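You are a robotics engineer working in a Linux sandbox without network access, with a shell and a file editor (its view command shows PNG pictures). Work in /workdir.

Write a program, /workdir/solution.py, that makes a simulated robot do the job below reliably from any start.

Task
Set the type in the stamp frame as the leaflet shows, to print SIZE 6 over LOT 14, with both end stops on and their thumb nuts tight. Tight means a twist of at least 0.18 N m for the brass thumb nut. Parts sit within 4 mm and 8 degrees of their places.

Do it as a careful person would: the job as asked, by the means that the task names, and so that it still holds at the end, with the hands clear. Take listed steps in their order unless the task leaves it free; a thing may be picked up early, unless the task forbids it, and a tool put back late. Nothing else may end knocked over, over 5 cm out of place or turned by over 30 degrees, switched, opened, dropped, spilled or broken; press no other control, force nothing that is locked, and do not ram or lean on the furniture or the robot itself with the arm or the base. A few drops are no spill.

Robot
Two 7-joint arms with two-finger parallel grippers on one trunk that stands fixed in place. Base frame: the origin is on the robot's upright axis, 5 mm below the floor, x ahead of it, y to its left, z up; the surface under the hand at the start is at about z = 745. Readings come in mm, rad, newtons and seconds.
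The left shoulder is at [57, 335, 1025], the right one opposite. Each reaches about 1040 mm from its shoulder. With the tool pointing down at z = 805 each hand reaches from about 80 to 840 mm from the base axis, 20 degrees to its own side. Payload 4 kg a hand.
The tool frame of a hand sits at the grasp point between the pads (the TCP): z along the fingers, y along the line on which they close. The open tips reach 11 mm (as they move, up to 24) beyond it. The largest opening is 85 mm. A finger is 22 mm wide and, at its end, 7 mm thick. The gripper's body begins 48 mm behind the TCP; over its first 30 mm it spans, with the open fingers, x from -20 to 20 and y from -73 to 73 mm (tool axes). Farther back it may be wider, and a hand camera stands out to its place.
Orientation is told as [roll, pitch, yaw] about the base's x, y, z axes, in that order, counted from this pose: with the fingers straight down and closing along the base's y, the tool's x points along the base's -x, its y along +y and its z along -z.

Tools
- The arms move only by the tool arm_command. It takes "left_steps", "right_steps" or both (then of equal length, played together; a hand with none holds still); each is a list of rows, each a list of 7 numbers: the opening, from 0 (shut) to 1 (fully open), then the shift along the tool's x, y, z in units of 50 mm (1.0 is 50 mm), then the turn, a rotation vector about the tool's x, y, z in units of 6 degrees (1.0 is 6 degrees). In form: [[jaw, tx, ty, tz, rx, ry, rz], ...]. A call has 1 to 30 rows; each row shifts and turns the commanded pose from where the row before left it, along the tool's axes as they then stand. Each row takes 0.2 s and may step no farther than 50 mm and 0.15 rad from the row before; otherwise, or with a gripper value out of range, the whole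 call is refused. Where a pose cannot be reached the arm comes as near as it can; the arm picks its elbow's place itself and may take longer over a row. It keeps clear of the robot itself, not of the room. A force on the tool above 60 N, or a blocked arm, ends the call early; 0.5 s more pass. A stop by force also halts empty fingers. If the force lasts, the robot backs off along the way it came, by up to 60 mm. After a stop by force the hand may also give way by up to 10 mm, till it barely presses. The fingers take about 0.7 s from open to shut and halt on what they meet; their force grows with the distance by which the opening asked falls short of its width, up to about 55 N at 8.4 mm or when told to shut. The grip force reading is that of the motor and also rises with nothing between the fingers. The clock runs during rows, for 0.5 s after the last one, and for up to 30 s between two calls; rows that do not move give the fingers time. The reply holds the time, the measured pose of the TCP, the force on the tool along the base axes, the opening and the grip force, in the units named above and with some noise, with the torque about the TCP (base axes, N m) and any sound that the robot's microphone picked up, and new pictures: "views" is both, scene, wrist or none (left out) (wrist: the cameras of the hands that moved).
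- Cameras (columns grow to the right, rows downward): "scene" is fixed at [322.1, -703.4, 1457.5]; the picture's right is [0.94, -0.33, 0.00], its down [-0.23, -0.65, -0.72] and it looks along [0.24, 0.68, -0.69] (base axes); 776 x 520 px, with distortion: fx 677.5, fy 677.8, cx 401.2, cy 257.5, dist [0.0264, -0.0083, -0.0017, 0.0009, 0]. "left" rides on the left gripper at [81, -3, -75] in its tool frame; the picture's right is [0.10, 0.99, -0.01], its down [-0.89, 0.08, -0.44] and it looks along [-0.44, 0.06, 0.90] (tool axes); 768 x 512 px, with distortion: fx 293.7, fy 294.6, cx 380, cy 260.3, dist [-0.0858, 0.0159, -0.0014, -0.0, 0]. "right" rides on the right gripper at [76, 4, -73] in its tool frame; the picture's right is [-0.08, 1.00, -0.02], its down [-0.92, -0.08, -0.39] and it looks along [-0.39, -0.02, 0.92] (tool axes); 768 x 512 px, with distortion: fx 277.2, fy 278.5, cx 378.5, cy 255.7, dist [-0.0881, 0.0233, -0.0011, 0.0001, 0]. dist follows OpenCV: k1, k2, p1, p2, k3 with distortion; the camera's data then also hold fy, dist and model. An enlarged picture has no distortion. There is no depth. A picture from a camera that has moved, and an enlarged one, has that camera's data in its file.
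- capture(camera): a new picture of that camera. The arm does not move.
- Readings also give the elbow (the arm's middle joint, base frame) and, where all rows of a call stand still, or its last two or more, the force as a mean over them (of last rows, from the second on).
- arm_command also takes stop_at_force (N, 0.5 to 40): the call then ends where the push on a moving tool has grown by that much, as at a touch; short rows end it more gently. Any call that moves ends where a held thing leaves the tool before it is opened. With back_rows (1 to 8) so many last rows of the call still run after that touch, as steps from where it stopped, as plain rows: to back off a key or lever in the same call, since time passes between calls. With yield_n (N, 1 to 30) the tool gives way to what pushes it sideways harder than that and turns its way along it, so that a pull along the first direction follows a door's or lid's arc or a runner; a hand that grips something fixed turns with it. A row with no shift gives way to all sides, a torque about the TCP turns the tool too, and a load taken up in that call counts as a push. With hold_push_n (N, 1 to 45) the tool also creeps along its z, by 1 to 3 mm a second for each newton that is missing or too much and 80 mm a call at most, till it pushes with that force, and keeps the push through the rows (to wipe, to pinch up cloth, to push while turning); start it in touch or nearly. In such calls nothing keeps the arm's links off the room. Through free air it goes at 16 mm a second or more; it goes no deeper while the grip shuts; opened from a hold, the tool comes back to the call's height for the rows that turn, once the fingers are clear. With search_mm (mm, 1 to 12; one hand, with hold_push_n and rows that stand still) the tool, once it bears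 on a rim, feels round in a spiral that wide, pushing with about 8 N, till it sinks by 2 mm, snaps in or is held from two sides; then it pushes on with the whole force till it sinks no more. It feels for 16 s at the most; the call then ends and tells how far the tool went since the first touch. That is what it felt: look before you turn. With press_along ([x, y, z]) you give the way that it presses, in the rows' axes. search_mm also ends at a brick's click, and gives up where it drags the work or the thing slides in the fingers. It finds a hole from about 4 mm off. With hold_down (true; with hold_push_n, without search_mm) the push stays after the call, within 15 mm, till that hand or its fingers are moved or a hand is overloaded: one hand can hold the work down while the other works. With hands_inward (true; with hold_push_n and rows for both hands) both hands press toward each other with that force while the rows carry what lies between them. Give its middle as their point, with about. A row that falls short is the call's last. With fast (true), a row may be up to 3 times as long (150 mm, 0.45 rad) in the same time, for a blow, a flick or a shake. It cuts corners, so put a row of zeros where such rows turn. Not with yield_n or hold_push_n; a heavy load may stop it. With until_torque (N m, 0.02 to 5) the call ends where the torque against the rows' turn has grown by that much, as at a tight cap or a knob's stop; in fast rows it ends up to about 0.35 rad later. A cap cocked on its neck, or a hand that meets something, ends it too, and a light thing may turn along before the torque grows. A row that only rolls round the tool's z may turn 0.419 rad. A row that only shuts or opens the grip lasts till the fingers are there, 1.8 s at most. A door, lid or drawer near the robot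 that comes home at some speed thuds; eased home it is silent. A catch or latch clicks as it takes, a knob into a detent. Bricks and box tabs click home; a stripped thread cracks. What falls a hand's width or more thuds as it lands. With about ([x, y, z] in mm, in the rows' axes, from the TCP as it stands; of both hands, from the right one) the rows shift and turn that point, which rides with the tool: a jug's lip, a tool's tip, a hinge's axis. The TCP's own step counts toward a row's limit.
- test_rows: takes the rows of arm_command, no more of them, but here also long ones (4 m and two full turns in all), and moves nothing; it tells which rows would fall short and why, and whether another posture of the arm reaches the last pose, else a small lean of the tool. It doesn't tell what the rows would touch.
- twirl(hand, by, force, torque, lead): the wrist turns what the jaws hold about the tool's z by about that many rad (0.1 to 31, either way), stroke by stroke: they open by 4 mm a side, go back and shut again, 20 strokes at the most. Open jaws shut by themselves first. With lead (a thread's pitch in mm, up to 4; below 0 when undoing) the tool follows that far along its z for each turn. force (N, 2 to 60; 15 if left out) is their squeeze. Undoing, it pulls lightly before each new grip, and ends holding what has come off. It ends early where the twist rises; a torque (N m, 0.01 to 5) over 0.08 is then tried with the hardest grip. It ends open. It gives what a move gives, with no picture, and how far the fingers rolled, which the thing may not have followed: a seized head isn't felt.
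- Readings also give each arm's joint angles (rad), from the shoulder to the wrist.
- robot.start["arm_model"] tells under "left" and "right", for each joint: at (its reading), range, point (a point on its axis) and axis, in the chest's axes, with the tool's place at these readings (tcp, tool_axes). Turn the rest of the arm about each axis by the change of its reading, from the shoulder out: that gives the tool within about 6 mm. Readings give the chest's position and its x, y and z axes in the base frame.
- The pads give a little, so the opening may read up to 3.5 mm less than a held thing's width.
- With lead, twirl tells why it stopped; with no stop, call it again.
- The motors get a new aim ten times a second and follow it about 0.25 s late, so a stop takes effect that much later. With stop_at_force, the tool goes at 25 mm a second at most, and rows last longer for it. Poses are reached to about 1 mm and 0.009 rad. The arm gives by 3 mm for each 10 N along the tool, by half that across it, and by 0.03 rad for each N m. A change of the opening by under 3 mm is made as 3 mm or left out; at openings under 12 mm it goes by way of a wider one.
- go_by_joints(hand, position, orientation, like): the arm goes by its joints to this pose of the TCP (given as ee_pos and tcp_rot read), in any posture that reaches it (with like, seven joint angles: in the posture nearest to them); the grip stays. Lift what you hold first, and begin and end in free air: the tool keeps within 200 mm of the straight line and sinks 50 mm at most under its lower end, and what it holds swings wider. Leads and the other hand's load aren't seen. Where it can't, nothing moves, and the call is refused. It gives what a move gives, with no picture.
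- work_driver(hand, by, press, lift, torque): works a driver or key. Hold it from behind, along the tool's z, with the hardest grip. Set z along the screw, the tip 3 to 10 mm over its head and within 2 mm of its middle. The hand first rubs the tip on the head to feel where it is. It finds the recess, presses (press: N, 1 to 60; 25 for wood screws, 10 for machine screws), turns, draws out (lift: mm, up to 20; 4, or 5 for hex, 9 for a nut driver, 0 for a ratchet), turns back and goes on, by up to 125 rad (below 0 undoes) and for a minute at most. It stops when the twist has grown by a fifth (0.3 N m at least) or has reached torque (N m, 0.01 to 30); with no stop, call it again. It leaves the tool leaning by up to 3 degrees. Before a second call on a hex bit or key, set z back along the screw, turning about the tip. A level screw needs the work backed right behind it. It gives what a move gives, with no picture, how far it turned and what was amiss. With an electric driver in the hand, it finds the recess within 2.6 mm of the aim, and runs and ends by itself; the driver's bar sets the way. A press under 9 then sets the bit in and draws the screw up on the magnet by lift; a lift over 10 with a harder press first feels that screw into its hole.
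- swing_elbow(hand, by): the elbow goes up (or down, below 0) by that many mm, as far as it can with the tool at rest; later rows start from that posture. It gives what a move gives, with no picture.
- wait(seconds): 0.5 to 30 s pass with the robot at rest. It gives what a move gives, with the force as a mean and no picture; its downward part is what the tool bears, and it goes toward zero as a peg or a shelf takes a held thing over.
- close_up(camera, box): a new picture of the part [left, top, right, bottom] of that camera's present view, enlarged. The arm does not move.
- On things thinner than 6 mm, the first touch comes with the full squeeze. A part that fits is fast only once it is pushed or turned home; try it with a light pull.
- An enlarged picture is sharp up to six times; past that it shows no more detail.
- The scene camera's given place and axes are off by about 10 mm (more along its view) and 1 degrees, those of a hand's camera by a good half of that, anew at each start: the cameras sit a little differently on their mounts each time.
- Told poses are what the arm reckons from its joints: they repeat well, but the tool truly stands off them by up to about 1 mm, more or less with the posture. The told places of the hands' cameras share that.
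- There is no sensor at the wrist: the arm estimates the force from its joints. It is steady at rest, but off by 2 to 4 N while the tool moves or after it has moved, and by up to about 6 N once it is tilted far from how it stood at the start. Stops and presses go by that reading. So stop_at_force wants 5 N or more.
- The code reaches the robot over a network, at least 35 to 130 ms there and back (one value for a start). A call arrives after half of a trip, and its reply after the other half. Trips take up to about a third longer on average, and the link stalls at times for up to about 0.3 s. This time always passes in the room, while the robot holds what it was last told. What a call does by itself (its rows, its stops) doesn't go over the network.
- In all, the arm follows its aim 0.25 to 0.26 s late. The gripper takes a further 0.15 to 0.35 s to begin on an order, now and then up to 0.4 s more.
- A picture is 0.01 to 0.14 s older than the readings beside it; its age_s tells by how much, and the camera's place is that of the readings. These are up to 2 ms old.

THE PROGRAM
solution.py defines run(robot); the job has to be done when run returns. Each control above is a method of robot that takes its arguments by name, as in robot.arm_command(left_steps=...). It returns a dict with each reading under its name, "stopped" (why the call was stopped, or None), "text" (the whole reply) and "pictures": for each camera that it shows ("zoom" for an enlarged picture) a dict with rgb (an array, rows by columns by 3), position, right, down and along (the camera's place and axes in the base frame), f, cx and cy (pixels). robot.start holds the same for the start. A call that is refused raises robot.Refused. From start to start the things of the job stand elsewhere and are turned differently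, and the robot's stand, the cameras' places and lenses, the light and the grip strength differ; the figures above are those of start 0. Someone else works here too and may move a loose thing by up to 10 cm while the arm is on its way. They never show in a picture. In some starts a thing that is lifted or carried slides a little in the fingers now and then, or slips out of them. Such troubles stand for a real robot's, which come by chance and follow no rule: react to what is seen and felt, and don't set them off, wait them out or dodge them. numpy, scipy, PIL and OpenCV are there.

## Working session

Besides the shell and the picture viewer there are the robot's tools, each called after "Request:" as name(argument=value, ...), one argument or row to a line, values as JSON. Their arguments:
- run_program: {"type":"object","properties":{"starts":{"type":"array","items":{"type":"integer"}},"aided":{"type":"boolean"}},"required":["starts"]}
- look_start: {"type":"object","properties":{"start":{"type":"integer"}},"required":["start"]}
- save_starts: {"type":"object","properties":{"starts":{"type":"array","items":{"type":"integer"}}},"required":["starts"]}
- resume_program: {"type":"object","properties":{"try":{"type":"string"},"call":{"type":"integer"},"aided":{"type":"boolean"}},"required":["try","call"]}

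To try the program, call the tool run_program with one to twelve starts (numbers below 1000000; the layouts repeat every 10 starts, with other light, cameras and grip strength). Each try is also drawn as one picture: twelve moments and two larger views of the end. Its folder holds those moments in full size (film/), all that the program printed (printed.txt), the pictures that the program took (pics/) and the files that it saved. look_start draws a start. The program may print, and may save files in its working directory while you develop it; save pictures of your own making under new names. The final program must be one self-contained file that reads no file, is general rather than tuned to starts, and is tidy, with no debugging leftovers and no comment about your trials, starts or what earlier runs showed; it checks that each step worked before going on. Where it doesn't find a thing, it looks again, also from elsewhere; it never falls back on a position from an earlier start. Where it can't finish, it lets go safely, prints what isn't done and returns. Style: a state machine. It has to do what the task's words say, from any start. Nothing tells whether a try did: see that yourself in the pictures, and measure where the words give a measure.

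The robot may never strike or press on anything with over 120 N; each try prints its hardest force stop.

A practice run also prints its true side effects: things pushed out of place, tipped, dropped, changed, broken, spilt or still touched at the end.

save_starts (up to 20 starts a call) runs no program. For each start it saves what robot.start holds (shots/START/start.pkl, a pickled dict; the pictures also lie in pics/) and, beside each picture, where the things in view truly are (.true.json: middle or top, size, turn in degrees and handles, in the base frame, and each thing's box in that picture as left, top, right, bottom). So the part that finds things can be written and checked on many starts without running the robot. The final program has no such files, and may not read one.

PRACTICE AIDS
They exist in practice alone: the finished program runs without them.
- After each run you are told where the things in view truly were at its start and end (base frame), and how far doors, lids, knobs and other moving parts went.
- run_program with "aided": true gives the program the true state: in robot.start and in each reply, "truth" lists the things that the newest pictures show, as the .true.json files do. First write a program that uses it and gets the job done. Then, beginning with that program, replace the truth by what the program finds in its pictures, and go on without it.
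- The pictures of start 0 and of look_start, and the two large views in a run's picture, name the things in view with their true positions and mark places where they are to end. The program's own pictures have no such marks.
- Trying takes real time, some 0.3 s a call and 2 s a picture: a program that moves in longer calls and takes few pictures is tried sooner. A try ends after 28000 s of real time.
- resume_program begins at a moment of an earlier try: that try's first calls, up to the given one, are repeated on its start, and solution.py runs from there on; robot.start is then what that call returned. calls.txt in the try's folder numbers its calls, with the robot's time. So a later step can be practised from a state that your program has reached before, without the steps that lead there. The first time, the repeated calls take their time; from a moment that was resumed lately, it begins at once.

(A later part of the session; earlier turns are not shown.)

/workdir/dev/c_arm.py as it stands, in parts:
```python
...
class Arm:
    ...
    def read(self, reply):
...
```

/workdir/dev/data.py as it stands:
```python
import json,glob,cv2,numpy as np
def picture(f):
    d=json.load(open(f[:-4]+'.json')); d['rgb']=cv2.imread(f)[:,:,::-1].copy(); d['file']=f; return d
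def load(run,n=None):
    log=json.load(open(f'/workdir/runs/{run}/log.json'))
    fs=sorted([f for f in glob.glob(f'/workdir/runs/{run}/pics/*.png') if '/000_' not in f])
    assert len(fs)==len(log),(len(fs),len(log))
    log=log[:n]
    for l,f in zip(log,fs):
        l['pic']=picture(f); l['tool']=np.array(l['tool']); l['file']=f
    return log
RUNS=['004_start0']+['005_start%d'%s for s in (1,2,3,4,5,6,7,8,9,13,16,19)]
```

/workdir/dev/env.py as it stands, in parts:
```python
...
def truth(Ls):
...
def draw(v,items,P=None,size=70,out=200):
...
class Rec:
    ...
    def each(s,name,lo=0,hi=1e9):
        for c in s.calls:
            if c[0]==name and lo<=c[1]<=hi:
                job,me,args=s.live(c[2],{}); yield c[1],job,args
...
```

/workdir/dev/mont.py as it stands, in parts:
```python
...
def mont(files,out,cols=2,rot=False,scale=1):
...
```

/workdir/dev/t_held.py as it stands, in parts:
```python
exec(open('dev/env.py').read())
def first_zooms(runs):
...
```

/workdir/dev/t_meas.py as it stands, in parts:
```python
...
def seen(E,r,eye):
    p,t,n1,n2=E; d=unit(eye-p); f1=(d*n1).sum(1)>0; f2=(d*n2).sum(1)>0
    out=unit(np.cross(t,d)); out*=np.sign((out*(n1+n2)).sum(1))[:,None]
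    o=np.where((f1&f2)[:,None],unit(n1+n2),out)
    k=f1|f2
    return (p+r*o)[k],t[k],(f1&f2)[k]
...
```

```bash
cd /workdir && for s in 5 6; do echo "=== $s"; sh dev/short.sh 015_start$s | cut -c1-200 | tail -42; done
```

```text
=== 5
470 #75 6 L T 1.4 29.99 
510 #82 L L STAGE 4.9 15.93 
536 #87 L L T 1.2 29.99 
564 #94 O R T 1.8 29.99  DROP9 15
580 #96 SEARCH O pool [O,0.93,[542,-120,750],-0.0,4,0.8,[542,-121,752],-1.0,4,0.8,[542,-121,752],
607 #101 O R STAGE 7.8 29.99 
629 #106 O R T 0.9 29.99 
648 #113 T L T 2.4 29.99  DROP7 18
658 #115 SEARCH T pool [T,0.89,[644,278,758],-1.0,T,0.89,[644,278,758],-1.0,end,0.88,[685,187,754]
687 #120 T L STAGE 13.0 20.81 
709 #124 SEARCH T pool [T,0.97,[389,225,752],-0.0,T,0.48,[389,225,753],-0.0,T,0.38,[389,224,752],0
729 #129 T R STAGE 9.2 20.81 
755 #134 T R T 1.3 29.99 
777 #141 narrow spacer R T 2.6 29.99  DROP10 15
786 #143 SEARCH narrow spacer pool [4,0.94,[533,-169,749],1.0,narr,0.91,[552,-99,748],1.0,4,0.3,[533,-169,749]
800 #148 narrow spacer R T 2.6 29.99  HELD 0.83 0.83 [-0.6 -1. 0.8] [0.051 0.008 0.038] HELD 0.81 0.81 [0.3 0.1 -0.5] [-0.094 -0.006 -0.079] CONF narrow spacer 0.59 0.86 [-0.8 -0.4 0.] 0.108
825 #155 narrow spacer R T 3.7 29.99 
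828 #156 narrow spacer R T 2.8 29.99  HELD 0.81 0.81 [0. 0.3 -0.1] [-0.049 0.004 -0.052] HELD 0.82 0.82 [-0.4 -0. 0.2] [0.092 -0.005 0.08] short5.7
856 #167 1 L STAGE 5.2 13.59 
875 #172 1 L T 2.0 29.99 
897 #179 4 R T 1.2 29.99  DROP8 11
909 #181 SEARCH 4 pool [4,0.88,[489,-192,753],-0.0,4,0.88,[489,-192,753],0.0,4,0.74,[487,-190,756]
934 #186 4 R STAGE 11.4 22.49 
954 #190 SEARCH 4 CONF I 0.58 0.89 [0.1 0.7 -0.] 0.061 CONF Z 0.58 0.92 [0.6 0.8 -0.] 0.031 CONF T 0.58 0.88 [-0.1 1.3 -0.] 0.034 pool [4,0.94,[420,-89,753],-0.0,4,0.64,[503,52,761],1.0,4,0.48,[422,-9
976 #195 4 L STAGE 10.5 22.96 
1000 #200 4 L T 1.3 29.99 
1018 #207 end stop R T 1.3 29.99  way-0.001 DROP8 17
1030 #210 SEARCH end stop pool [thum,0.9,[739,-82,743],1.0,end,0.89,[633,-117,756],1.0,end,0.89,[634,-117,
1049 #215 end stop R T 1.0 29.99  way-0.0
1071 #223 end stop L T 1.3 29.99  way-0.001 DROP10 14
1086 #226 SEARCH end stop pool [end,0.9,[543,191,753],0.9,end,0.89,[543,191,752],0.9,end,0.53,[461,-18,781
1099 #231 end stop L T 1.4 29.99  way0.025
1104 #233 end stop L T 1.0 29.99 
1128 #240 thumb nut R T 4.1 22.77  way[0.94 0.81] 1.0 w-1.17 DROP11 14
1146 #243 SEARCH thumb nut CONF wide spacer 0.68 0.15 [-0.9 -0.6 0.] 0.003 pool [thum,0.87,[527,43,776],1.0,thum,0.38,[587,-121,740],1.0,wide,0.2,[527,44,7 NONE
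1166 #248 SURVEY thumb nut
1206 #262 SURVEY thumb nut
1246 #276 SURVEY thumb nut
1286 #290 SURVEY thumb nut
1327 #304 SURVEY thumb nut
1327 #304 RETIRE thumb nut
 843 #162   mv r 3 [497.   -5.2 787.9] err [-0.3  0.2  5.1] 0.003 F [-1.6  2.2  0.4] w 30.0 {'stop_at_force': 8.0} {'stopped': "stopped in row 3 (right hand): the force on the tool changed by as much 
=== 6
991 #207 SEARCH narrow spacer CONF wide spacer 0.5 0.76 [0.3 1.2 0.] 0.03 CONF 6 0.58 0.5 [-0.4 0.1 -0.] 0.002 pool [narr,0.18,[578,58,781],1.0,narr,0.14,[568,24,784],1.0,narr,0.09,[577,59,80 NONE
1008 #212 SURVEY narrow spacer pool [1,0.94,[709,111,748],1.0,4,0.93,[510,-196,747],1.0,thum,0.9,[615,394,751],
1062 #226 narrow spacer L STAGE 8.7 32.97  HELD 0.9 0.9 [-1.2 -1. 0.8] [0.079 0.011 0.053]
1087 #231 narrow spacer L T 2.4 32.97 
1089 #231 narrow spacer L T 2.3 32.97  HELD 0.86 0.86 [-0.2 0.3 1.9] [-0.008 -0.01 -0.01]
1107 #238 1 L T 2.7 32.97  DROP3 10
1116 #240 SEARCH 1 pool [1,0.98,[702,98,747],1.0,end,0.9,[769,133,746],1.0,end,0.89,[769,133,746],1
1133 #245 1 L T 2.6 32.97 
1154 #252 4 R T 1.3 32.97  DROP2 21
1165 #254 SEARCH 4 pool [4,0.92,[513,-203,748],-0.0,4,0.8,[513,-204,749],-1.0,4,0.8,[513,-204,749],
1188 #259 4 R STAGE 5.1 32.97 
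1210 #264 4 R T 1.1 32.97 
1231 #271 end stop L T 2.1 32.97  way0.004 DROP5 10
1243 #274 SEARCH end stop pool [end,0.9,[685,90,746],1.0,end,0.9,[685,90,746],1.0,end,0.69,[619,54,743],1.
1256 #279 end stop L T 1.0 32.97  way-0.001 short2.8 CONF end stop 0.76 0.9 [1.4 -0.2 0.] 0.008
1279 #287 end stop L T 1.2 32.97  way0.001 DROP4 13
1289 #290 SEARCH end stop pool [end,0.9,[414,299,746],1.0,end,0.89,[414,299,746],1.0,end,0.35,[540,121,782
1302 #295 end stop L T 1.1 32.97  way0.002
1328 #303 thumb nut L T 2.0 25.04  way[0.96 0.77] 1.0 w0.56 DROP11 16
1338 #306 SEARCH thumb nut
  File "solution.py", line 1790, in run
    try: (globals().get('experiment') or Job.run)(_JOB[0])
         ~~~~~~~~~~~~~~~~~~~~~~~~~~~~~~~~~~~~~~~~^^^^^^^^^
  File "solution.py", line 1811, in experiment
    job.run()
    ~~~~~~~^^
  File "solution.py", line 1397, in run
    state = getattr(self, state.name.lower())()
  File "solution.py", line 1553, in search
    self.confirm(part, nearest_views(views, part.pose[:3, 3], 3), 3.0)
    ~~~~~~~~~~~~^^^^^^^^^^^^^^^^^^^^^^^^^^^^^^^^^^^^^^^^^^^^^^^^^^^^^^
  File "solution.py", line 1771, in g
    return f(self,*a,**k)
  File "solution.py", line 1503, in confirm
    T, share = fit(shape, scene.frame_pose @ part.seat, views, (4, 2.5, 1.5, 1), LEVEL[[0, 1, 3]], solids)
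               ~~~^^^^^^^^^^^^^^^^^^^^^^^^^^^^^^^^^^^^^^^^^^^^^^^^^^^^^^^^^^^^^^^^^^^^^^^^^^^^^^^^^^^^^^^^
  File "solution.py", line 663, in fit
    rows = np.concatenate([edge_equations(shape, T, view, reach, solids) for view in views])
ValueError: need at least one array to concatenate

 915 #188   mv r 7 [ 497.3 -103.9  758.4] err [-0.5 -0.5  4.3] 0.013 F [1.4 2.1 1.4] w 24.8 {'stop_at_force': 8.0} {'stopped': "stopped in row 7 (right hand): the force on the tool changed by as much 
1276 #286   mv l 10 [607.   52.8 787.3] err [-0.2 -0.2  2.7] 0.003 F [-1.9 -0.7  2.4] w 32.8 {'stop_at_force': 8.0} {'stopped': "stopped in row 10 (left hand): the force on the tool changed by as much
```

```bash
cd /workdir && awk '$1>=120 && $1<=261' runs/015_start0/log.txt | grep -E "mv r|[A-Z]{4}" | sed -E "s/F \[[^]]*\]//" | cut -c1-170; echo; for r in runs/01[45]_*; do echo $r $(grep -E "  mv " $r/log.txt | sed -E 's/.* q \[([^]]*)\].*/\1/' | tr -d ',' | awk 'BEGIN{a=9;b=-9;c=9;d=-9;e=9;f=-9}{if($1<a)a=$1;if($1>b)b=$1;if($2<c)c=$2;if($2>d)d=$2;if($3<e)e=$3;if($3>f)f=$3}END{print a,b,"|",c,d,"|",e,f}'); done
```

```text
 127 #14   mv r 6 [ 678.4 -338.7  848.9] err [ 0.   0.7 -0.6] 0.006  w 41.9 q [-0.314, 1.192, -0.956]  {'t': 68.5}
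 130 #15   mv r 3 [ 678.3 -338.7  811.2] err [-0.3  0.6 -0.1] 0.003  w 42.5 q [-0.326, 1.112, -0.946]  {'t': 69.8}
 130 #16 GRASP S
 131 #16   mv r 6 [ 678.6 -339.5  787.3] err [ 0.2  0.5 -0.5] 0.006  w 42.5 q [-0.333, 1.063, -0.93] {'stop_at_force': 8.0} {'t': 71.8}
 133 #16   mv r 2 [ 678.6 -339.5  787.3] err [-0.6  0.7 -0.3] 0.003  w 32.8 q [-0.337, 1.051, -0.925]  {'t': 73.7}
 133 #16 CARRY S
 133 #16 DROP 10 14
 135 #16   mv r 10 [ 618.2 -139.3  848.9] err [ 0.2  0.1 -0.2] 0.004  w 32.8 q [-0.38, 1.124, -1.485]  {'t': 76.3}
 136 #16   mv r 2 [ 618.2 -139.3  848.9] err [-0.1  0.8 -0.6] 0.006  w 45.2 q [-0.382, 1.124, -1.484]  {'t': 77.7}
 137 #16   mv r 2 [ 618.2 -139.3  848.9] err [-0.4 -0.2 -0.4] 0.006  w 0.0 q [-0.382, 1.122, -1.482]  {'t': 79.3}
 137 #16 SEARCH S
 138 #16   mv r 3 [ 617.9 -139.6  908.9] err [-0.9  0.6 -0.2] 0.003  w 85.1 q [-0.379, 1.269, -1.651]  {'t': 81.1}
 140 #17   mv r 5 [ 617.9 -225.9  884.6] err [-0.4 -0.   0.1] 0.002  w 85.1 q [-0.773, 1.211, -1.052]  {'t': 82.9}
 144 #18   mv r 19 [617.9 -90.9 901.5] err [-0.5  1.2 -0.3] 0.007  w 85.1 q [0.194, 1.491, 0.25]  {'t': 87.5}
 148 #19   mv r 12 [556.9 -78.7 884.6] err [-0.2  0.4 -0.2] 0.005  w 85.1 q [0.726, 1.047, 1.168]  {'t': 90.6}
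 150 #20   mv r 12 [ 531.7 -139.6  884.6] err [-0.2  0.7 -0.4] 0.003  w 85.1 q [1.295, 0.428, 2.203]  {'t': 93.8}
 167 #21 CHOOSE S
 169 #21 APPROACH S
 179 #21   mv r 36 [ 617.5 -126.4  848.9] err [-0.7  1.4 -0.8] 0.006  w 41.6 q [-0.539, 1.517, -0.857]  {'t': 114.5}
 182 #22   mv r 4 [ 617.6 -127.   800.9] err [-0.   0.7  0. ] 0.006  w 41.6 q [-0.543, 1.436, -0.817]  {'t': 116.1}
 183 #23 GRASP S
 185 #23   mv r 7 [ 618.  -127.9  776.8] err [-0.8  1.  -0.5] 0.003  w 41.6 q [-0.553, 1.386, -0.796] {'stop_at_force': 8.0} {'t': 118.2}
 186 #23   mv r 2 [ 618.  -127.9  776.8] err [-0.9  1.  -0.5] 0.003  w 32.8 q [-0.553, 1.386, -0.794]  {'t': 119.8}
 186 #23 CARRY S
 187 #23   mv r 3 [ 618.  -127.9  848.9] err [-0.7  1.6 -0.7] 0.003  w 32.8 q [-0.557, 1.515, -0.846]  {'t': 121.0}
 190 #23   mv r 13 [ 640.8 -234.2  848.9] err [-0.1  1.2 -0.3] 0.002  w 32.8 q [0.15, 1.335, -1.904]  {'t': 124.3}
 190 #23 PUT_ASIDE S
 194 #25   mv r 3 [ 641.2 -233.8  793.1] err [-0.3  0.9 -0.5] 0.005  w 32.8 q [0.12, 1.311, -1.955]  {'t': 126.0}
 195 #25   mv r 7 [ 641.6 -234.7  768.5] err [-0.4  2.1  8.9] 0.008  w 32.8 q [0.115, 1.307, -1.974] {'stop_at_force': 8.0} {'stopped': "stopped in row 7 (right hand): th
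 195 #25 CARRY S
 197 #25   mv r 3 [ 641.2 -232.6  848.9] err [-0.8 -1.  -0.6] 0.002  w 32.8 q [0.154, 1.339, -1.902]  {'t': 129.3}
 200 #25   mv r 12 [ 422.4 -268.   848.9] err [ 0.5  0.3 -0.6] 0.003  w 32.8 q [-0.695, 0.941, -0.63]  {'t': 132.4}
 200 #25 PUT_ASIDE S
 205 #27   mv r 3 [ 422.4 -268.2  800.4] err [-0.3  0.1 -1.6] 0.003  w 32.8 q [-0.771, 0.827, -0.52]  {'t': 133.8}
 207 #27   mv r 6 [ 422.6 -268.2  777. ] err [ 0.1 -0.3 -0.5] 0.008  w 32.8 q [-0.808, 0.775, -0.468] {'stop_at_force': 8.0} {'t': 135.6}
 209 #27   mv r 2 [ 422.6 -268.2  777. ] err [ 0.1 -0.4 -0.6] 0.01  w 42.5 q [-0.815, 0.777, -0.456]  {'t': 137.0}
 210 #27   mv r 4 [ 422.6 -268.2  848.9] err [ 0.1 -0.4 -0.3] 0.005  w 42.5 q [-0.691, 0.946, -0.632]  {'t': 138.4}
 210 #27 SEARCH S
 211 #27   mv r 3 [ 420.4 -341.6  884.6] err [-0.3 -0.5 -0.4] 0.003  w 85.1 q [-0.689, 1.093, -0.604]  {'t': 140.2}
 214 #28   mv r 13 [ 506.7 -255.4  884.6] err [ 0.3 -0.4 -0.9] 0.008  w 85.1 q [-0.068, 1.66, -0.106]  {'t': 143.5}
 217 #29   mv r 13 [ 420.4 -169.2  884.6] err [ 0.4  0.1 -0.5] 0.009  w 85.1 q [0.552, 1.302, 0.485]  {'t': 146.9}
 220 #30   mv r 13 [ 371.7 -255.4  901.5] err [-0.1  0.5 -0.8] 0.008  w 85.1 q [0.567, 0.436, 2.272]  {'t': 150.3}
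 223 #31   mv r 9 [ 481.4 -316.4  884.6] err [-0.1 -0.3 -0.7] 0.008  w 85.1 q [0.117, 1.384, 2.272]  {'t': 152.8}
 236 #32 CHOOSE S
 237 #32 APPROACH S
 245 #32   mv r 27 [ 422.9 -268.5  848.9] err [ 0.6  0.1 -0.5] 0.007  w 41.6 q [-0.691, 0.927, -0.644]  {'t': 170.6}
 248 #33   mv r 4 [ 422.9 -268.9  800.7] err [ 0.6  0.7 -0.5] 0.009  w 41.6 q [-0.757, 0.822, -0.538]  {'t': 172.1}
 249 #34 GRASP S
 251 #34   mv r 6 [ 422.3 -269.5  777.2] err [ 0.1  0.1 -0.6] 0.01  w 41.6 q [-0.789, 0.773, -0.482] {'stop_at_force': 8.0} {'t': 174.1}
 252 #34   mv r 2 [ 422.3 -269.5  777.2] err [ 0.1  0.1 -0.3] 0.01  w 32.8 q [-0.789, 0.773, -0.482]  {'t': 176.0}
 252 #34 CARRY S
 253 #34   mv r 3 [ 422.3 -269.5  848.9] err [ 0.2 -0.1 -0.1] 0.008  w 32.8 q [-0.677, 0.941, -0.641]  {'t': 177.2}
 260 #34   mv r 33 [623.5 205.6 848.9] err [ -36.6 -112.6   13.9] 1.017  w 32.8 q [-0.086, -1.981, -3.072]  {'stopped': 'stopped in row 27 (right hand): the arm was block
 260 #34 CARRY S

runs/014_start1 -1.115 1.484 | 0.093 1.597 | -3.004 2.901
runs/014_start2 -1.002 1.375 | 0.38 1.848 | -2.838 2.803
runs/014_start3 -0.997 1.257 | 0.278 1.532 | -1.845 2.981
runs/014_start4 -1.0 0.824 | 0.401 1.792 | -2.581 2.801
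runs/015_start0 -3.077 1.295 | -2.049 1.843 | -3.072 3.061
runs/015_start4 -1.211 1.459 | -0.117 1.801 | -3.051 2.95
runs/015_start5 -1.532 2.093 | -1.038 1.916 | -3.021 3.032
runs/015_start6 -2.709 1.358 | 0.028 1.716 | -2.819 2.761
runs/015_start7 -1.367 1.527 | -0.688 1.876 | -3.063 3.049
runs/015_start8 -1.11 1.445 | 0.106 1.798 | -2.834 3.058
runs/015_start9 -1.14 1.365 | -0.166 1.913 | -2.112 3.054
```

```bash
cd /workdir && for s in 7 8 9; do echo "=== $s"; sh dev/short.sh 015_start$s | cut -c1-220 | tail -24; done
```

```text
=== 7
1011 #193 1 L T 2.3 30.22  DROP2 15
1021 #195 SEARCH 1 pool [1,0.99,[720,314,752],0.0,end,0.88,[697,203,755],1.0,thum,0.88,[776,255,742
1045 #200 1 L STAGE 11.9 22.67 
1064 #204 SEARCH 1 pool [1,0.92,[375,-31,745],0.0,end,0.9,[448,59,747],1.0,end,0.89,[448,59,748],1.
1083 #209 1 L STAGE 9.8 30.22  HELD 0.8 0.8 [-0.2 -0.6 0.1] [0.057 0.014 0.028]
1105 #214 1 L T 2.0 30.22  short2.4
1124 #221 4 R T 1.4 30.22  DROP17 18
1138 #223 SEARCH 4 CONF wide spacer 0.61 0.88 [-0.1 -1.3 -0.] 0.005 pool [4,0.9,[519,94,763],1.0,end,0.88,[448,59,747],1.0,end,0.88,[448,59,747],1.0
1154 #228 4 L T 1.2 30.22 
1180 #235 end stop L T 1.0 30.22  way-0.0
1201 #243 end stop L T 1.0 30.22  way-0.0
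1223 #251 thumb nut L T 3.0 22.95  way[0.96 0.77] 1.0 w-0.55 DROP14 18
1235 #254 SEARCH thumb nut CONF wide spacer 0.54 0.86 [1. -0.4 -0.] 0.018 pool [thum,0.9,[534,47,780],1.0,thum,0.31,[718,163,740],1.0,thum,0.31,[555,221,7
1250 #259 thumb nut L T 1.6 22.95  way[0.96 0.78] 1.0 w0.65 z5.3
1269 #267 thumb nut L T 3.9 22.95  way[0.96 0.78] 1.0 DROP13 14
1281 #270 SEARCH thumb nut CONF L 0.76 0.93 [0. 1.3 -0.] 0.012 CONF end stop 0.7 0.41 [1.1 0.8 -0.] 0.006 z4.8 pool [thum,0.52,[505,36,787],-0.0,thum,0.32,[587,-18,774],-1.0,thum,0.28,[516,13 NONE
1299 #275 SURVEY thumb nut
1341 #289 SURVEY thumb nut
1381 #303 SURVEY thumb nut pool [thum,0.54,[743,508,749],-0.2,thum,0.51,[608,524,743],-0.0,thum,0.49,[605,5 NONE
1433 #317 SURVEY thumb nut
1476 #331 SURVEY thumb nut
1476 #331 RETIRE thumb nut
 526 #74   mv r 7 [ 637.6 -156.   758.2] err [-0.5  0.  12.5] 0.007 F [-1.5  0.3  3.1] w 30.0 {'stop_at_force': 8.0} {'stopped': "stopped in row 7 (right hand): the force on the tool changed by as much as was asked
 668 #106   mv l 3 [579.6  78.9 785.8] err [-1.2 -1.  11.6] 0.007 F [ 0.  -1.3 -0.9] w 30.0 {'stop_at_force': 8.0} {'stopped': "stopped in row 3 (left hand): the force on the tool changed by as much as was asked
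=== 8
1075 #210 narrow spacer R STAGE 5.7 13.67  w0.33
1083 #212 SEARCH narrow spacer pool [narr,0.89,[599,156,759],-0.0,narr,0.85,[611,-38,745],0.0,narr,0.83,[611,-3
1106 #217 narrow spacer L STAGE 10.1 31.94 
1114 #217 narrow spacer L STAGE 9.8 31.94  w-0.44 HELD 0.81 0.81 [0.1 1.6 0.2] [-0.025 -0.002 -0.03]
1131 #222 narrow spacer L T 2.8 31.94  w-0.44 DROP7 8
1139 #224 SEARCH narrow spacer CONF T 0.68 0.91 [-1.6 0.3 -0.] 0.006 pool [narr,0.79,[543,153,758],1.0,narr,0.24,[539,166,757],1.0,narr,0.11,[544,152
1153 #229 narrow spacer L STAGE 5.0 13.67  REFIT narrow spacer 0.58 0.89 [542.5 152.9 757.7] [-0.2 -0.4 0.] 0.006
1160 #231 SEARCH narrow spacer FRAME0.54 pool [narr,0.85,[543,150,761],0.9,narr,0.08,[535,105,799],1.0,narr,0.04,[591,192
1176 #236 narrow spacer L T 8.3 31.94  REFIT narrow spacer 0.65 0.9 [543.3 147.2 761.1] [0.6 -3. 0.] 0.009
1185 #237 narrow spacer L T 7.5 31.94  w-31.94
1193 #239 SEARCH narrow spacer pool [narr,0.21,[535,164,759],1.0,narr,0.17,[546,128,759],0.1,narr,0.13,[550,127 NONE
1212 #244 SURVEY narrow spacer pool [4,0.97,[721,-145,758],1.0,1,0.94,[787,186,750],1.0,thum,0.9,[583,440,753], NONE
1261 #258 SURVEY narrow spacer pool [4,0.97,[722,-145,757],1.0,1,0.93,[787,187,750],1.0,thum,0.9,[663,-204,751] NONE
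1317 #272 SURVEY narrow spacer pool [4,0.95,[721,-145,758],1.0,thum,0.9,[663,-204,752],1.0,thum,0.9,[583,440,75 NONE
1375 #286 SURVEY narrow spacer pool [4,0.96,[721,-145,758],1.0,thum,0.9,[663,-204,752],1.0,thum,0.89,[583,440,7 NONE
1440 #300 SURVEY narrow spacer
1440 #300 RETIRE narrow spacer
 185 #23   mv l 10 [628.7  83.6 843.1] err [-19.3 -79.6   0.8] 0.555 F [-0.3 -0.3 -0.6] w 0.0  {'stopped': 'stopped in row 6 (left hand): the held thing left the tool
 282 #39   mv l 4 [627.1  87.5 788.1] err [-0.2  0.4  2.5] 0.007 F [-1.1  0.3  2. ] w 31.5 {'stop_at_force': 8.0} {'stopped': "stopped in row 4 (left hand): the force on the tool changed by as much as was asked
 444 #63   mv l 6 [434.3 113.1 775.8] err [ 0.4 -0.2  3.5] 0.007 F [-0.1 -0.1  1.3] w 31.5 {'stop_at_force': 8.0} {'stopped': "stopped in row 6 (left hand): the force on the tool changed by as much as was asked
 739 #127   mv l 7 [494.8 -41.1 774.3] err [ 1.9  1.  10.8] 0.006 F [0.5 0.7 1.4] w 40.7 {'stop_at_force': 8.0} {'stopped': "stopped in row 7 (left hand): the force on the tool changed by as much as was asked
1036 #198   mv l 21 [448.8 380.5 844.4] err [ -3.5 -81.4  -0.3] 0.88 F [-1.5  0.4 -3. ] w 0.0  {'stopped': 'stopped in row 14 (left hand): the held thing left the tool
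1083 #212   mv r 13 [428.5 104.6 842.3] err [115.5 -91.2  -0.7] 0.007 F [ 0.3 -1.7  0.4] w 0.0  {'stopped': 'stopped in row 9 (right hand): the held thing left the tool
1191 #239   mv l 2 [544.3 148.7 791.8] err [1.7 1.1 1.5] 0.011 F [-1.   1.2 -0.2] w 0.0  {'stopped': 'stopped in row 2 (left hand): the held thing left the tool
=== 9

0 #0 SURVEY None pool [I,0.99,[648,138,741],1.0,T,0.97,[722,45,741],1.0,4,0.97,[433,-219,742],1.0
146 #14 S R T 1.2 31.93  w-0.33 DROP3 17
168 #16 SEARCH S pool [S,1.0,[642,-53,749],1.0,S,1.0,[642,-53,749],1.0,T,0.99,[721,44,742],1.0,1,
186 #21 S R T 1.0 31.93  w-0.33
217 #28 I L T 3.3 31.93  w-0.33 DROP8 13
231 #30 SEARCH I pool [L,0.97,[616,65,740],1.0,I,0.77,[579,-25,727],-1.0,I,0.77,[439,197,740],1.0
261 #35 I R STAGE 13.9 10.97  REFIT I 0.52 0.85 [494.4 92.9 750.3] [-1.6 0.3 0.] 0.01 REFIT I 0.56 0.77 [494. 93.1 750.3] [-0.4 0.2 0.] 0.002
279 #37 SEARCH I pool [O,0.98,[450,201,740],1.0,I,0.74,[492,90,755],-0.0,I,0.71,[578,-30,733],0.0
314 #42 I L STAGE 12.6 23.94  REFIT I 0.76 0.53 [492. 89.9 754.7] [-0.4 0.1 0.] 0.007
330 #44 SEARCH I pool [I,0.81,[492,89,754],-0.1,I,0.63,[613,235,730],-0.9,I,0.63,[572,-33,735],0.
367 #49 I L STAGE 31.5 23.94  HELD 0.88 0.88 [0.4 -1.2 -0.3] [0.099 -0.016 0.027]
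399 #53 SEARCH I pool [O,0.98,[450,201,740],1.0,I,0.86,[345,179,735],0.0,I,0.66,[424,18,748],1.0,
425 #58 I R STAGE 26.9 31.93 
448 #60 RETIRE I
```

```bash
cd /workdir && cat > /tmp/a.py <<'E'
exec(open('dev/env.py').read())
for s,lo in ((4,260),(5,240),(6,303),(7,267)):
    R=Rec('015_start%d'%s); seen=[]
    for n,tr in R.truth.items():
        if n<lo: continue
        for t in tr:
            if 'nut' in t['name'] and not any(np.linalg.norm(np.subtract(t['centre'],c))<2 for c in seen):
                seen.append(t['centre']); print(s,n,{k:v for k,v in t.items() if k not in('name','boxes','box')})
E
python /tmp/a.py; ls runs/015_start4; grep pool runs/015_start4/log.txt | tail -2 | cut -c1-500;  grep -E " frame \[" runs/015_start[457]/log.txt
```

```text
4 260 {'centre': [709.0, 346.0, 741.0], 'size': [27.0, 27.0, 13.0], 'yaw': -3.0, 'tilt': 17, 'foot_top_z': [731.0, 751.0]}
4 262 {'centre': [585.0, -365.0, 739.0], 'size': [27.0, 27.0, 13.0], 'yaw': -81.0, 'tilt': 0, 'foot_top_z': [733.0, 746.0]}
4 267 {'centre': [661.0, -337.0, 745.0], 'size': [27.0, 27.0, 13.0], 'yaw': -165.0, 'tilt': 90, 'foot_top_z': [728.0, 763.0]}
5 240 {'centre': [500.0, 245.0, 743.0], 'size': [23.0, 23.0, 11.0], 'yaw': 27.0, 'tilt': 0, 'foot_top_z': [738.0, 749.0]}
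6 303 {'centre': [614.0, 393.0, 750.0], 'size': [26.0, 26.0, 12.0], 'yaw': 178.0, 'tilt': 0, 'foot_top_z': [744.0, 757.0]}
6 306 {'centre': [606.0, 194.0, 742.0], 'size': [26.0, 26.0, 12.0], 'yaw': 119.0, 'tilt': 0, 'foot_top_z': [736.0, 748.0]}
7 267 {'centre': [777.0, 254.0, 744.0], 'size': [24.0, 24.0, 11.0], 'yaw': -83.0, 'tilt': 0, 'foot_top_z': [738.0, 750.0]}
7 270 {'centre': [516.0, 118.0, 785.0], 'size': [24.0, 24.0, 11.0], 'yaw': -143.0, 'tilt': 25, 'foot_top_z': [773.0, 797.0]}
calls.txt
film
film.png
log.txt
pics
printed.txt
rec.pkl
solution.py
1176 #254 pool [('thum', 0.9, array([709, 346, 741]), 0.9), ('end ', 0.89, array([652, 291, 751]), 1.0), ('end ', 0.88, array([652, 291, 751]), 1.0), ('thum', 0.74, array([686, 408, 760]), 1.0), ('thum', 0.72, array([613, 410, 753]), 1.0), ('thum', 0.45, array([738, 394, 735]), 1.0)] [True, True]
1230 #270 pool [('thum', 0.3, array([ 769, -253,  746]), -0.0), ('thum', 0.3, array([ 769, -252,  749]), -0.0), ('thum', 0.28, array([ 773, -255,  748]), 0.0), ('thum', 0.23, array([ 771, -255,  743]), -0.0), ('thum', 0.19, array([475, -54, 780]), 0.9)] [False]
runs/015_start4/log.txt:  75 #14 frame [507.40703053  44.89630217 732.29333183] 0.6559166974283983 1.0733715264523234
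runs/015_start4/log.txt:1268 #284 frame [508.05486181  41.17150223 743.35007061] 0.38325073529884124 1.0733715264523234
runs/015_start4/log.txt:1308 #298 frame [508.13247933  41.9148774  743.20522796] 0.39378233054399064 1.0733715264523234
runs/015_start4/log.txt:1350 #312 frame [507.44420193  45.16368431 745.00407495] 0.39792757129214695 1.0733715264523234
runs/015_start4/log.txt:1393 #326 frame [506.8436222   45.23748002 743.15301443] 0.36682422504888984 1.0733715264523234
runs/015_start5/log.txt:  85 #14 frame [517.67046972  16.02720761 737.50660943] 0.6559765070818498 0.9371938640563255
runs/015_start5/log.txt:1206 #262 frame [516.9423488   16.15563043 748.97199278] 0.4017047655389752 0.9371938640563255
runs/015_start5/log.txt:1246 #276 frame [517.67381613  15.58801585 749.91573802] 0.412522107064111 0.9371938640563255
runs/015_start5/log.txt:1286 #290 frame [517.98025586  16.631182   749.61591214] 0.392486991043417 0.9371938640563255
runs/015_start5/log.txt:1327 #304 frame [517.72927323  15.80915511 749.75834011] 0.4136198963096384 0.9371938640563255
runs/015_start7/log.txt:  82 #14 frame [549.77602586  63.91062405 736.58292852] 0.629169787190832 0.9444811747527249
runs/015_start7/log.txt:1341 #289 frame [550.16270688  63.75332547 749.34855339] 0.4070657718722921 0.9444811747527249
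runs/015_start7/log.txt:1381 #303 frame [550.08507414  65.87220351 749.95607527] 0.3745472709784982 0.9444811747527249
runs/015_start7/log.txt:1421 #317 frame [549.93924125  63.54739892 737.62688272] 0.49947613249616396 0.9444811747527249
runs/015_start7/log.txt:1476 #331 frame [549.8768194   65.90929853 749.74323222] 0.3723022622339461 0.9444811747527249
```

```bash
cd /workdir && awk '$1>=261' runs/015_start9/log.txt | grep -v -E "zoom|pool" | sed -E "s/F \[[^]]*\]//; s/\{'t'.*//" | cut -c1-170 | tail -62
```

```text
 314 #42 APPROACH I
 322 #42   mv l 26 [495.   88.5 834.1] err [ 0.2  0.4 -1. ] 0.003  w 32.8 q [-0.115, 1.281, 0.661]  
 326 #43   refit I 0.77 0.9 [492.4  89.8 754.7] [0.2 0.  0. ] 0.009
 327 #43   mv l 3 [495.2  88.5 802.2] err [ 0.   0.2 -0.8] 0.004  w 32.8 q [-0.119, 1.211, 0.66]  
 330 #44   refit I 0.76 0.53 [492.   89.9 754.7] [-0.4  0.1  0. ] 0.007
 330 #44 SEARCH I
 331 #44   mv l 2 [495.2  88.5 834.1] err [ 0.9 -0.2  0.2] 0.006  w 32.8 q [-0.122, 1.279, 0.674]  
 332 #44   mv l 11 [492.4 138.5 886.7] err [ 0.5 -0.2 -0.2] 0.003  w 85.2 q [-0.244, 0.787, 2.26]  
 336 #45   mv l 9 [431.4  28.8 869.8] err [ 0.9 -0.2 -0.1] 0.006  w 85.2 q [0.579, 1.007, 1.777]  
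 342 #46   mv l 18 [526.9  55.3 886.7] err [ 0.2 -0.5 -0.5] 0.003  w 85.2 q [-0.25, 1.559, 0.407]  
 348 #47   mv l 8 [553.4 150.7 869.8] err [0.8 0.4 0.1] 0.003  w 85.2 q [-0.681, 1.571, 0.19]  
 354 #48   mv l 17 [492.4 176.  869.8] err [ 0.8  0.1 -0.5] 0.003  w 85.2 q [-1.138, 1.257, -1.468]  
 357 #49   frame 0.62 [480.6  56.5 728.8] [ 0.1 -0.1 -0.3] 0.004
 357 #49   confirm S 0.72 0.87 [-0.3  0.3  0. ] 0.0
 365 #49 CHOOSE I
 367 #49  plan I left False 31.5 23.94 [[0.98, -0.17, 0.0], [-24.67, 7.24, 1.25]]
 367 #49 APPROACH I
 375 #49   mv l 26 [494.2  90.8 833.8] err [-0.1 -0.7 -0.8] 0.003  w 32.8 q [-0.241, 1.04, 0.806]  
 378 #50   refit I 0.71 0.89 [492.1  90.  754.3] [0.1 0.6 0. ] 0.01
 379 #50   mv l 3 [494.3  91.4 803.9] err [ 0.4 -0.  -1. ] 0.003  w 32.8 q [-0.251, 0.967, 0.822]  
 381 #51   refit I 0.75 0.86 [491.6  90.2 754.3] [-0.5  0.3  0. ] 0.004
 381 #51 GRASP I
 382 #51   mv l 6 [493.5  91.7 780.8] err [ 0.7  0.2 -0.3] 0.002  w 32.8 q [-0.279, 0.92, 0.843] {'stop_at_force': 8.0} 
 383 #51   mv l 2 [493.5  91.7 780.8] err [ 0.7  0.2 -0.2] 0.002  w 24.0 q [-0.279, 0.92, 0.843]  
 383 #51   width 24.0 0.06
 383 #51 CARRY I
 385 #51   mv l 3 [493.5  91.7 833.8] err [ 0.8  0.  -0. ] 0.002  w 24.0 q [-0.243, 1.035, 0.817]  
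 387 #51   mv l 13 [337.6 178.2 833.8] err [ 0.3 -0.5  0.1] 0.004  w 24.0 q [-0.51, 0.449, -0.496]  
 387 #51 PUT_ASIDE I
 392 #53   held 0.88 0.88 [ 0.4 -1.2 -0.3] [ 0.099 -0.016  0.027]
 393 #53   mv l 3 [336.4 179.  784.1] err [ 0.1 -0.5 -0.5] 0.007  w 24.0 q [-0.937, 0.024, -0.129]  
 395 #53   mv l 7 [336.3 179.3 759.5] err [ 0.1 -0.9  0.3] 0.006  w 24.0 q [-0.892, -0.166, -0.187] {'stop_at_force': 8.0} 
 396 #53   mv l 2 [336.3 179.3 759.5] err [ 0.1 -0.9  0.3] 0.006  w 32.8 q [-0.892, -0.166, -0.187]  
 399 #53   mv l 4 [336.3 179.3 833.8] err [ 0.1 -0.5 -0.3] 0.003  w 32.8 q [-0.661, 0.286, -0.347]  
 399 #53 SEARCH I
 400 #53   mv l 4 [310.6 144.9 886.5] err [ 0.6 -0.5 -0.3] 0.004  w 85.2 q [-0.429, 0.773, -1.042]  
 403 #54   mv l 7 [431.4 179.4 869.5] err [ 0.7 -0.2 -0.5] 0.004  w 85.2 q [-0.6, 1.656, -0.546]  
 406 #55   mv l 8 [345.1 265.6 869.5] err [-0.1 -0.5  0.3] 0.007  w 85.2 q [-1.002, 1.216, -0.234]  
 409 #56   mv l 18 [406.1 118.4 869.5] err [ 0.2 -0.7 -0.2] 0.005  w 85.2 q [-0.243, 1.538, 0.463]  
 412 #57   mv l 13 [284.1 118.4 869.5] err [ 0.5 -0.5 -0.1] 0.003  w 85.2 q [0.454, 0.81, 0.84]  
 422 #58 CHOOSE I
 425 #58  plan I right False 26.9 31.93 [[-0.82, 0.0, -0.57], [23.4, 0.0, 13.99]]
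 425 #58 APPROACH I
 431 #58   mv l 10 [ 390.  450. 1010.] err [ 1.  -0.2  0.4] 0.006  w 85.2 q [-0.131, 1.187, 2.861]  
 434 #58   mv r 16 [339.  191.3 833.8] err [ 0.3  0.7 -0.5] 0.004  w 40.4 q [0.864, 1.908, 0.648]  
 439 #59   refit I 0.84 0.89 [344.8 177.8 734.5] [-0.5 -1.   0. ] 0.003
 440 #59   mv r 4 [338.6 190.3 781.9] err [ 0.3  0.1 -0.4] 0.003  w 40.4 q [0.855, 1.82, 0.599]  
 442 #60   refit I 0.82 0.75 [345.1 177.1 734.5] [ 0.3 -0.7  0. ] 0.013
 442 #60 GRASP I
 443 #60   mv r 6 [338.7 189.7 758.3] err [-0.6  1.  -0.7] 0.007  w 40.4 q [0.848, 1.803, 0.583] {'stop_at_force': 8.0} 
 444 #60   mv r 2 [338.7 189.7 758.3] err [-0.5  1.2 -0.2] 0.007  w 32.0 q [0.848, 1.803, 0.583]  
 444 #60   width 32.0 0.07
 444 #60 CARRY I
 445 #60   mv r 4 [338.7 189.7 833.8] err [0.3 0.7 0.3] 0.008  w 32.0 q [0.866, 1.913, 0.632]  
 447 #60   mv r 21 [325.4 193.2 833.8] err [ 5.8 -0.5 -0.5] 1.248  w 32.0 q [0.85, 1.751, -0.995]  
 448 #60 RETIRE I
 450 #60   mv r 17 [331.2 192.7 767.7] err [-0.5  0.6 -0.5] 0.002  w 32.0 q [0.843, 1.676, -1.042] {'stop_at_force': 8.0} 
 451 #60   mv r 2 [331.2 192.7 767.7] err [-0.5  0.6 -0.5] 0.002  w 41.6 q [0.843, 1.676, -1.042]  
 453 #60   mv r 4 [331.2 192.7 833.8] err [-0.2  0.4 -0.1] 0.002  w 41.6 q [0.435, 1.637, -0.836]  
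 457 #60   mv r 16 [ 390. -450. 1010.] err [ 0.1 -0.7 -1.6] 0.005  w 41.6 q [0.297, 1.211, 2.372]  
 458 #60   mv l 6 [ 498.5  218.4 1049.3] err [ 0.1 -1.9 -0.1] 0.01  w 85.2 q [-0.168, 1.389, 3.054]  
 460 #60   mv r 6 [ 487.6 -240.  1031.8] err [ 0.1  0.1 -1.7] 0.006  w 41.6 q [0.517, 1.426, 2.459]  
```

```bash
cd /workdir && cat > /tmp/a.py <<'E'
exec(open('dev/env.py').read())
ims=[]
R=Rec('015_start8')
for n,job,args in R.each('find_parts',224,245):
    P=np.array([543,150,758.])
    for v in args[0]: ims.append(draw(v,[],P,130,260))
R=Rec('015_start7')
for n,job,args in R.each('find_parts',270,276):
    P=np.array([516,118,785.])
    for v in args[0]: ims.append(draw(v,[],P,130,260))
mont(ims,'v/a.png',5)
E
python /tmp/a.py; awk '$1>=1139 && $1<=1194' runs/015_start8/log.txt | grep -v -E "zoom|pool|w 85" | sed -E "s/F \[[^]]*\]//; s/\{'t'.*//; s/q \[[^]]*\]//" | cut -c1-150
```

```text
1139 #224   mv l 2 [548.1 132.5 842.7] err [-0.3 -0.1 -1.1] 0.009  w 0.0   
1139 #224 SEARCH narrow spacer
1140 #224   mv l 15 [463.1 125.6 878.4] err [-0.2 -0.2 -1.1] 0.009  w 84.9   
1143 #225   mv l 13 [549.3 125.6 902.7] err [-0.1 -0.6 -1.6] 0.009  w 84.9   
1144 #226   mv l 8 [488.3  64.6 878.4] err [-0.6 -0.4 -1.9] 0.007  w 84.9   
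1147 #227   mv l 19 [610.3 186.6 878.4] err [ 0.1 -0.9 -1.3] 0.01  w 84.9   
1149 #228   mv l 12 [549.3 211.9 878.4] err [-0.2  0.1 -1.2] 0.007  w 84.9   
1150 #229   frame 0.6 [579.4 138.1 739.3] [ 1.2 -0.3  1.6] 0.001
1150 #229   confirm S 0.67 0.9 [-0.8 -1.  -0. ] 0.038
1150 #229   confirm I 0.68 0.95 [-0.9 -0.6 -0. ] 0.052
1150 #229   confirm Z 0.64 0.83 [-0.7 -0.2 -0. ] 0.047
1150 #229   confirm E 0.64 0.75 [-0.9 -0.1 -0. ] 0.016
1150 #229   confirm wide spacer 0.78 0.91 [-0.6 -0.2  0. ] 0.006
1150 #229   confirm 6 0.73 0.73 [-0.4 -0.2 -0. ] 0.001
1150 #229   confirm L 0.71 0.94 [-1.1  0.3 -0. ] 0.023
1150 #229   confirm O 0.67 0.89 [-0.5 -0.1 -0. ] 0.004
1150 #229   confirm T 0.68 0.91 [-1.6  0.3 -0. ] 0.006
1152 #229 CHOOSE narrow spacer
1153 #229  plan narrow spacer left False 5.0 13.67 [[0.0, 0.0, -1.0], [0.0, 0.0, 27.97]]
1153 #229 APPROACH narrow spacer
1156 #229   mv l 11 [542.7 153.3 844.3] err [ 0.2 -0.5 -1.7] 0.01  w 22.8   
1157 #230   refit narrow spacer 0.58 0.89 [542.5 152.9 757.7] [-0.2 -0.4  0. ] 0.006
1157 #230   mv l 3 [542.5 152.9 809.7] err [-0.6 -0.1 -1.5] 0.009  w 22.8   
1158 #231   refit narrow spacer 0.66 0.89 [542.4 152.7 757.7] [-0.1 -0.2  0. ] 0.013
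1158 #231 GRASP narrow spacer
1159 #231   mv l 6 [543.1 152.6 787.1] err [ 1.  -1.7  2.3] 0.002  w 22.8  {'stop_at_force': 8.0} 
1160 #231   mv l 3 [544.1 150.9 844.3] err [-1.   1.2 -3.3] 0.006  w 22.8   
1160 #231 SEARCH narrow spacer
1172 #236   frame 0.54 [579.  138.4 739.5] [-0.5  0.3  0.2] 0.0
1172 #236   confirm S 0.7 0.93 [-0.6 -0.4 -0. ] 0.0
1172 #236   confirm I 0.61 0.96 [-0.2 -0.  -0. ] 0.02
1172 #236   confirm Z 0.67 0.94 [ 0.2 -0.1 -0. ] 0.001
1172 #236   confirm E 0.64 0.96 [ 0.1 -0.1 -0. ] 0.014
1172 #236   confirm wide spacer 0.84 0.92 [-0.4 -0.4  0. ] 0.003
1172 #236   confirm 6 0.72 0.81 [-0.  -0.2 -0. ] 0.01
1172 #236   confirm L 0.71 0.9 [-0.3  0.2 -0. ] 0.002
1173 #236   confirm O 0.69 0.96 [-0.4  0.2 -0. ] 0.01
1173 #236   confirm T 0.69 0.93 [-1.   0.6 -0. ] 0.032
1175 #236 CHOOSE narrow spacer
1176 #236  plan narrow spacer left True 8.3 31.94 [[0.17, 0.0, -0.98], [-9.92, 0.0, 26.59]]
1176 #236 APPROACH narrow spacer
1183 #236   mv l 36 [543.2 150.9 844.5] err [-0.3  0.7 -0.6] 0.007  w 41.6   
1184 #237   refit narrow spacer 0.65 0.9 [543.3 147.2 761.1] [ 0.6 -3.   0. ] 0.009
1184 #237 CHOOSE narrow spacer
1185 #237  plan narrow spacer left True 7.5 31.94 [[0.17, 0.0, -0.98], [-9.63, 0.0, 28.57]]
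1185 #237 APPROACH narrow spacer
1186 #237   mv l 2 [543.6 148.8 844.5] err [ 0.2  0.7 -0.4] 0.009  w 41.6   
1187 #238   refit narrow spacer 0.65 0.9 [543.3 147.4 761.1] [-0.   0.2  0. ] 0.006
1187 #238   mv l 3 [543.6 149.  815.2] err [-0.6  0.8 -0.7] 0.005  w 41.6   
1188 #239   refit narrow spacer 0.69 0.91 [543.6 148.  761.1] [0.3 0.6 0. ] 0.007
1188 #239 GRASP narrow spacer
1189 #239   mv l 6 [544.3 148.7 791.8] err [-0.   1.4 -0.2] 0.002  w 41.6  {'stop_at_force': 8.0} 
1191 #239   mv l 2 [544.3 148.7 791.8] err [1.7 1.1 1.5] 0.011  w 0.0   {'stopped': 'stopped in row 2 (left hand): the held thing left the tool; the c
1191 #239   width 0.0 -31.94
1192 #239   mv l 2 [546.  149.8 793.3] err [-0.1  0.1  0.2] 0.0  w 41.6   
1193 #239   mv l 4 [546.  149.8 844.5] err [0.4 0.  0.4] 0.0  w 41.6   
1193 #239 SEARCH narrow spacer
```

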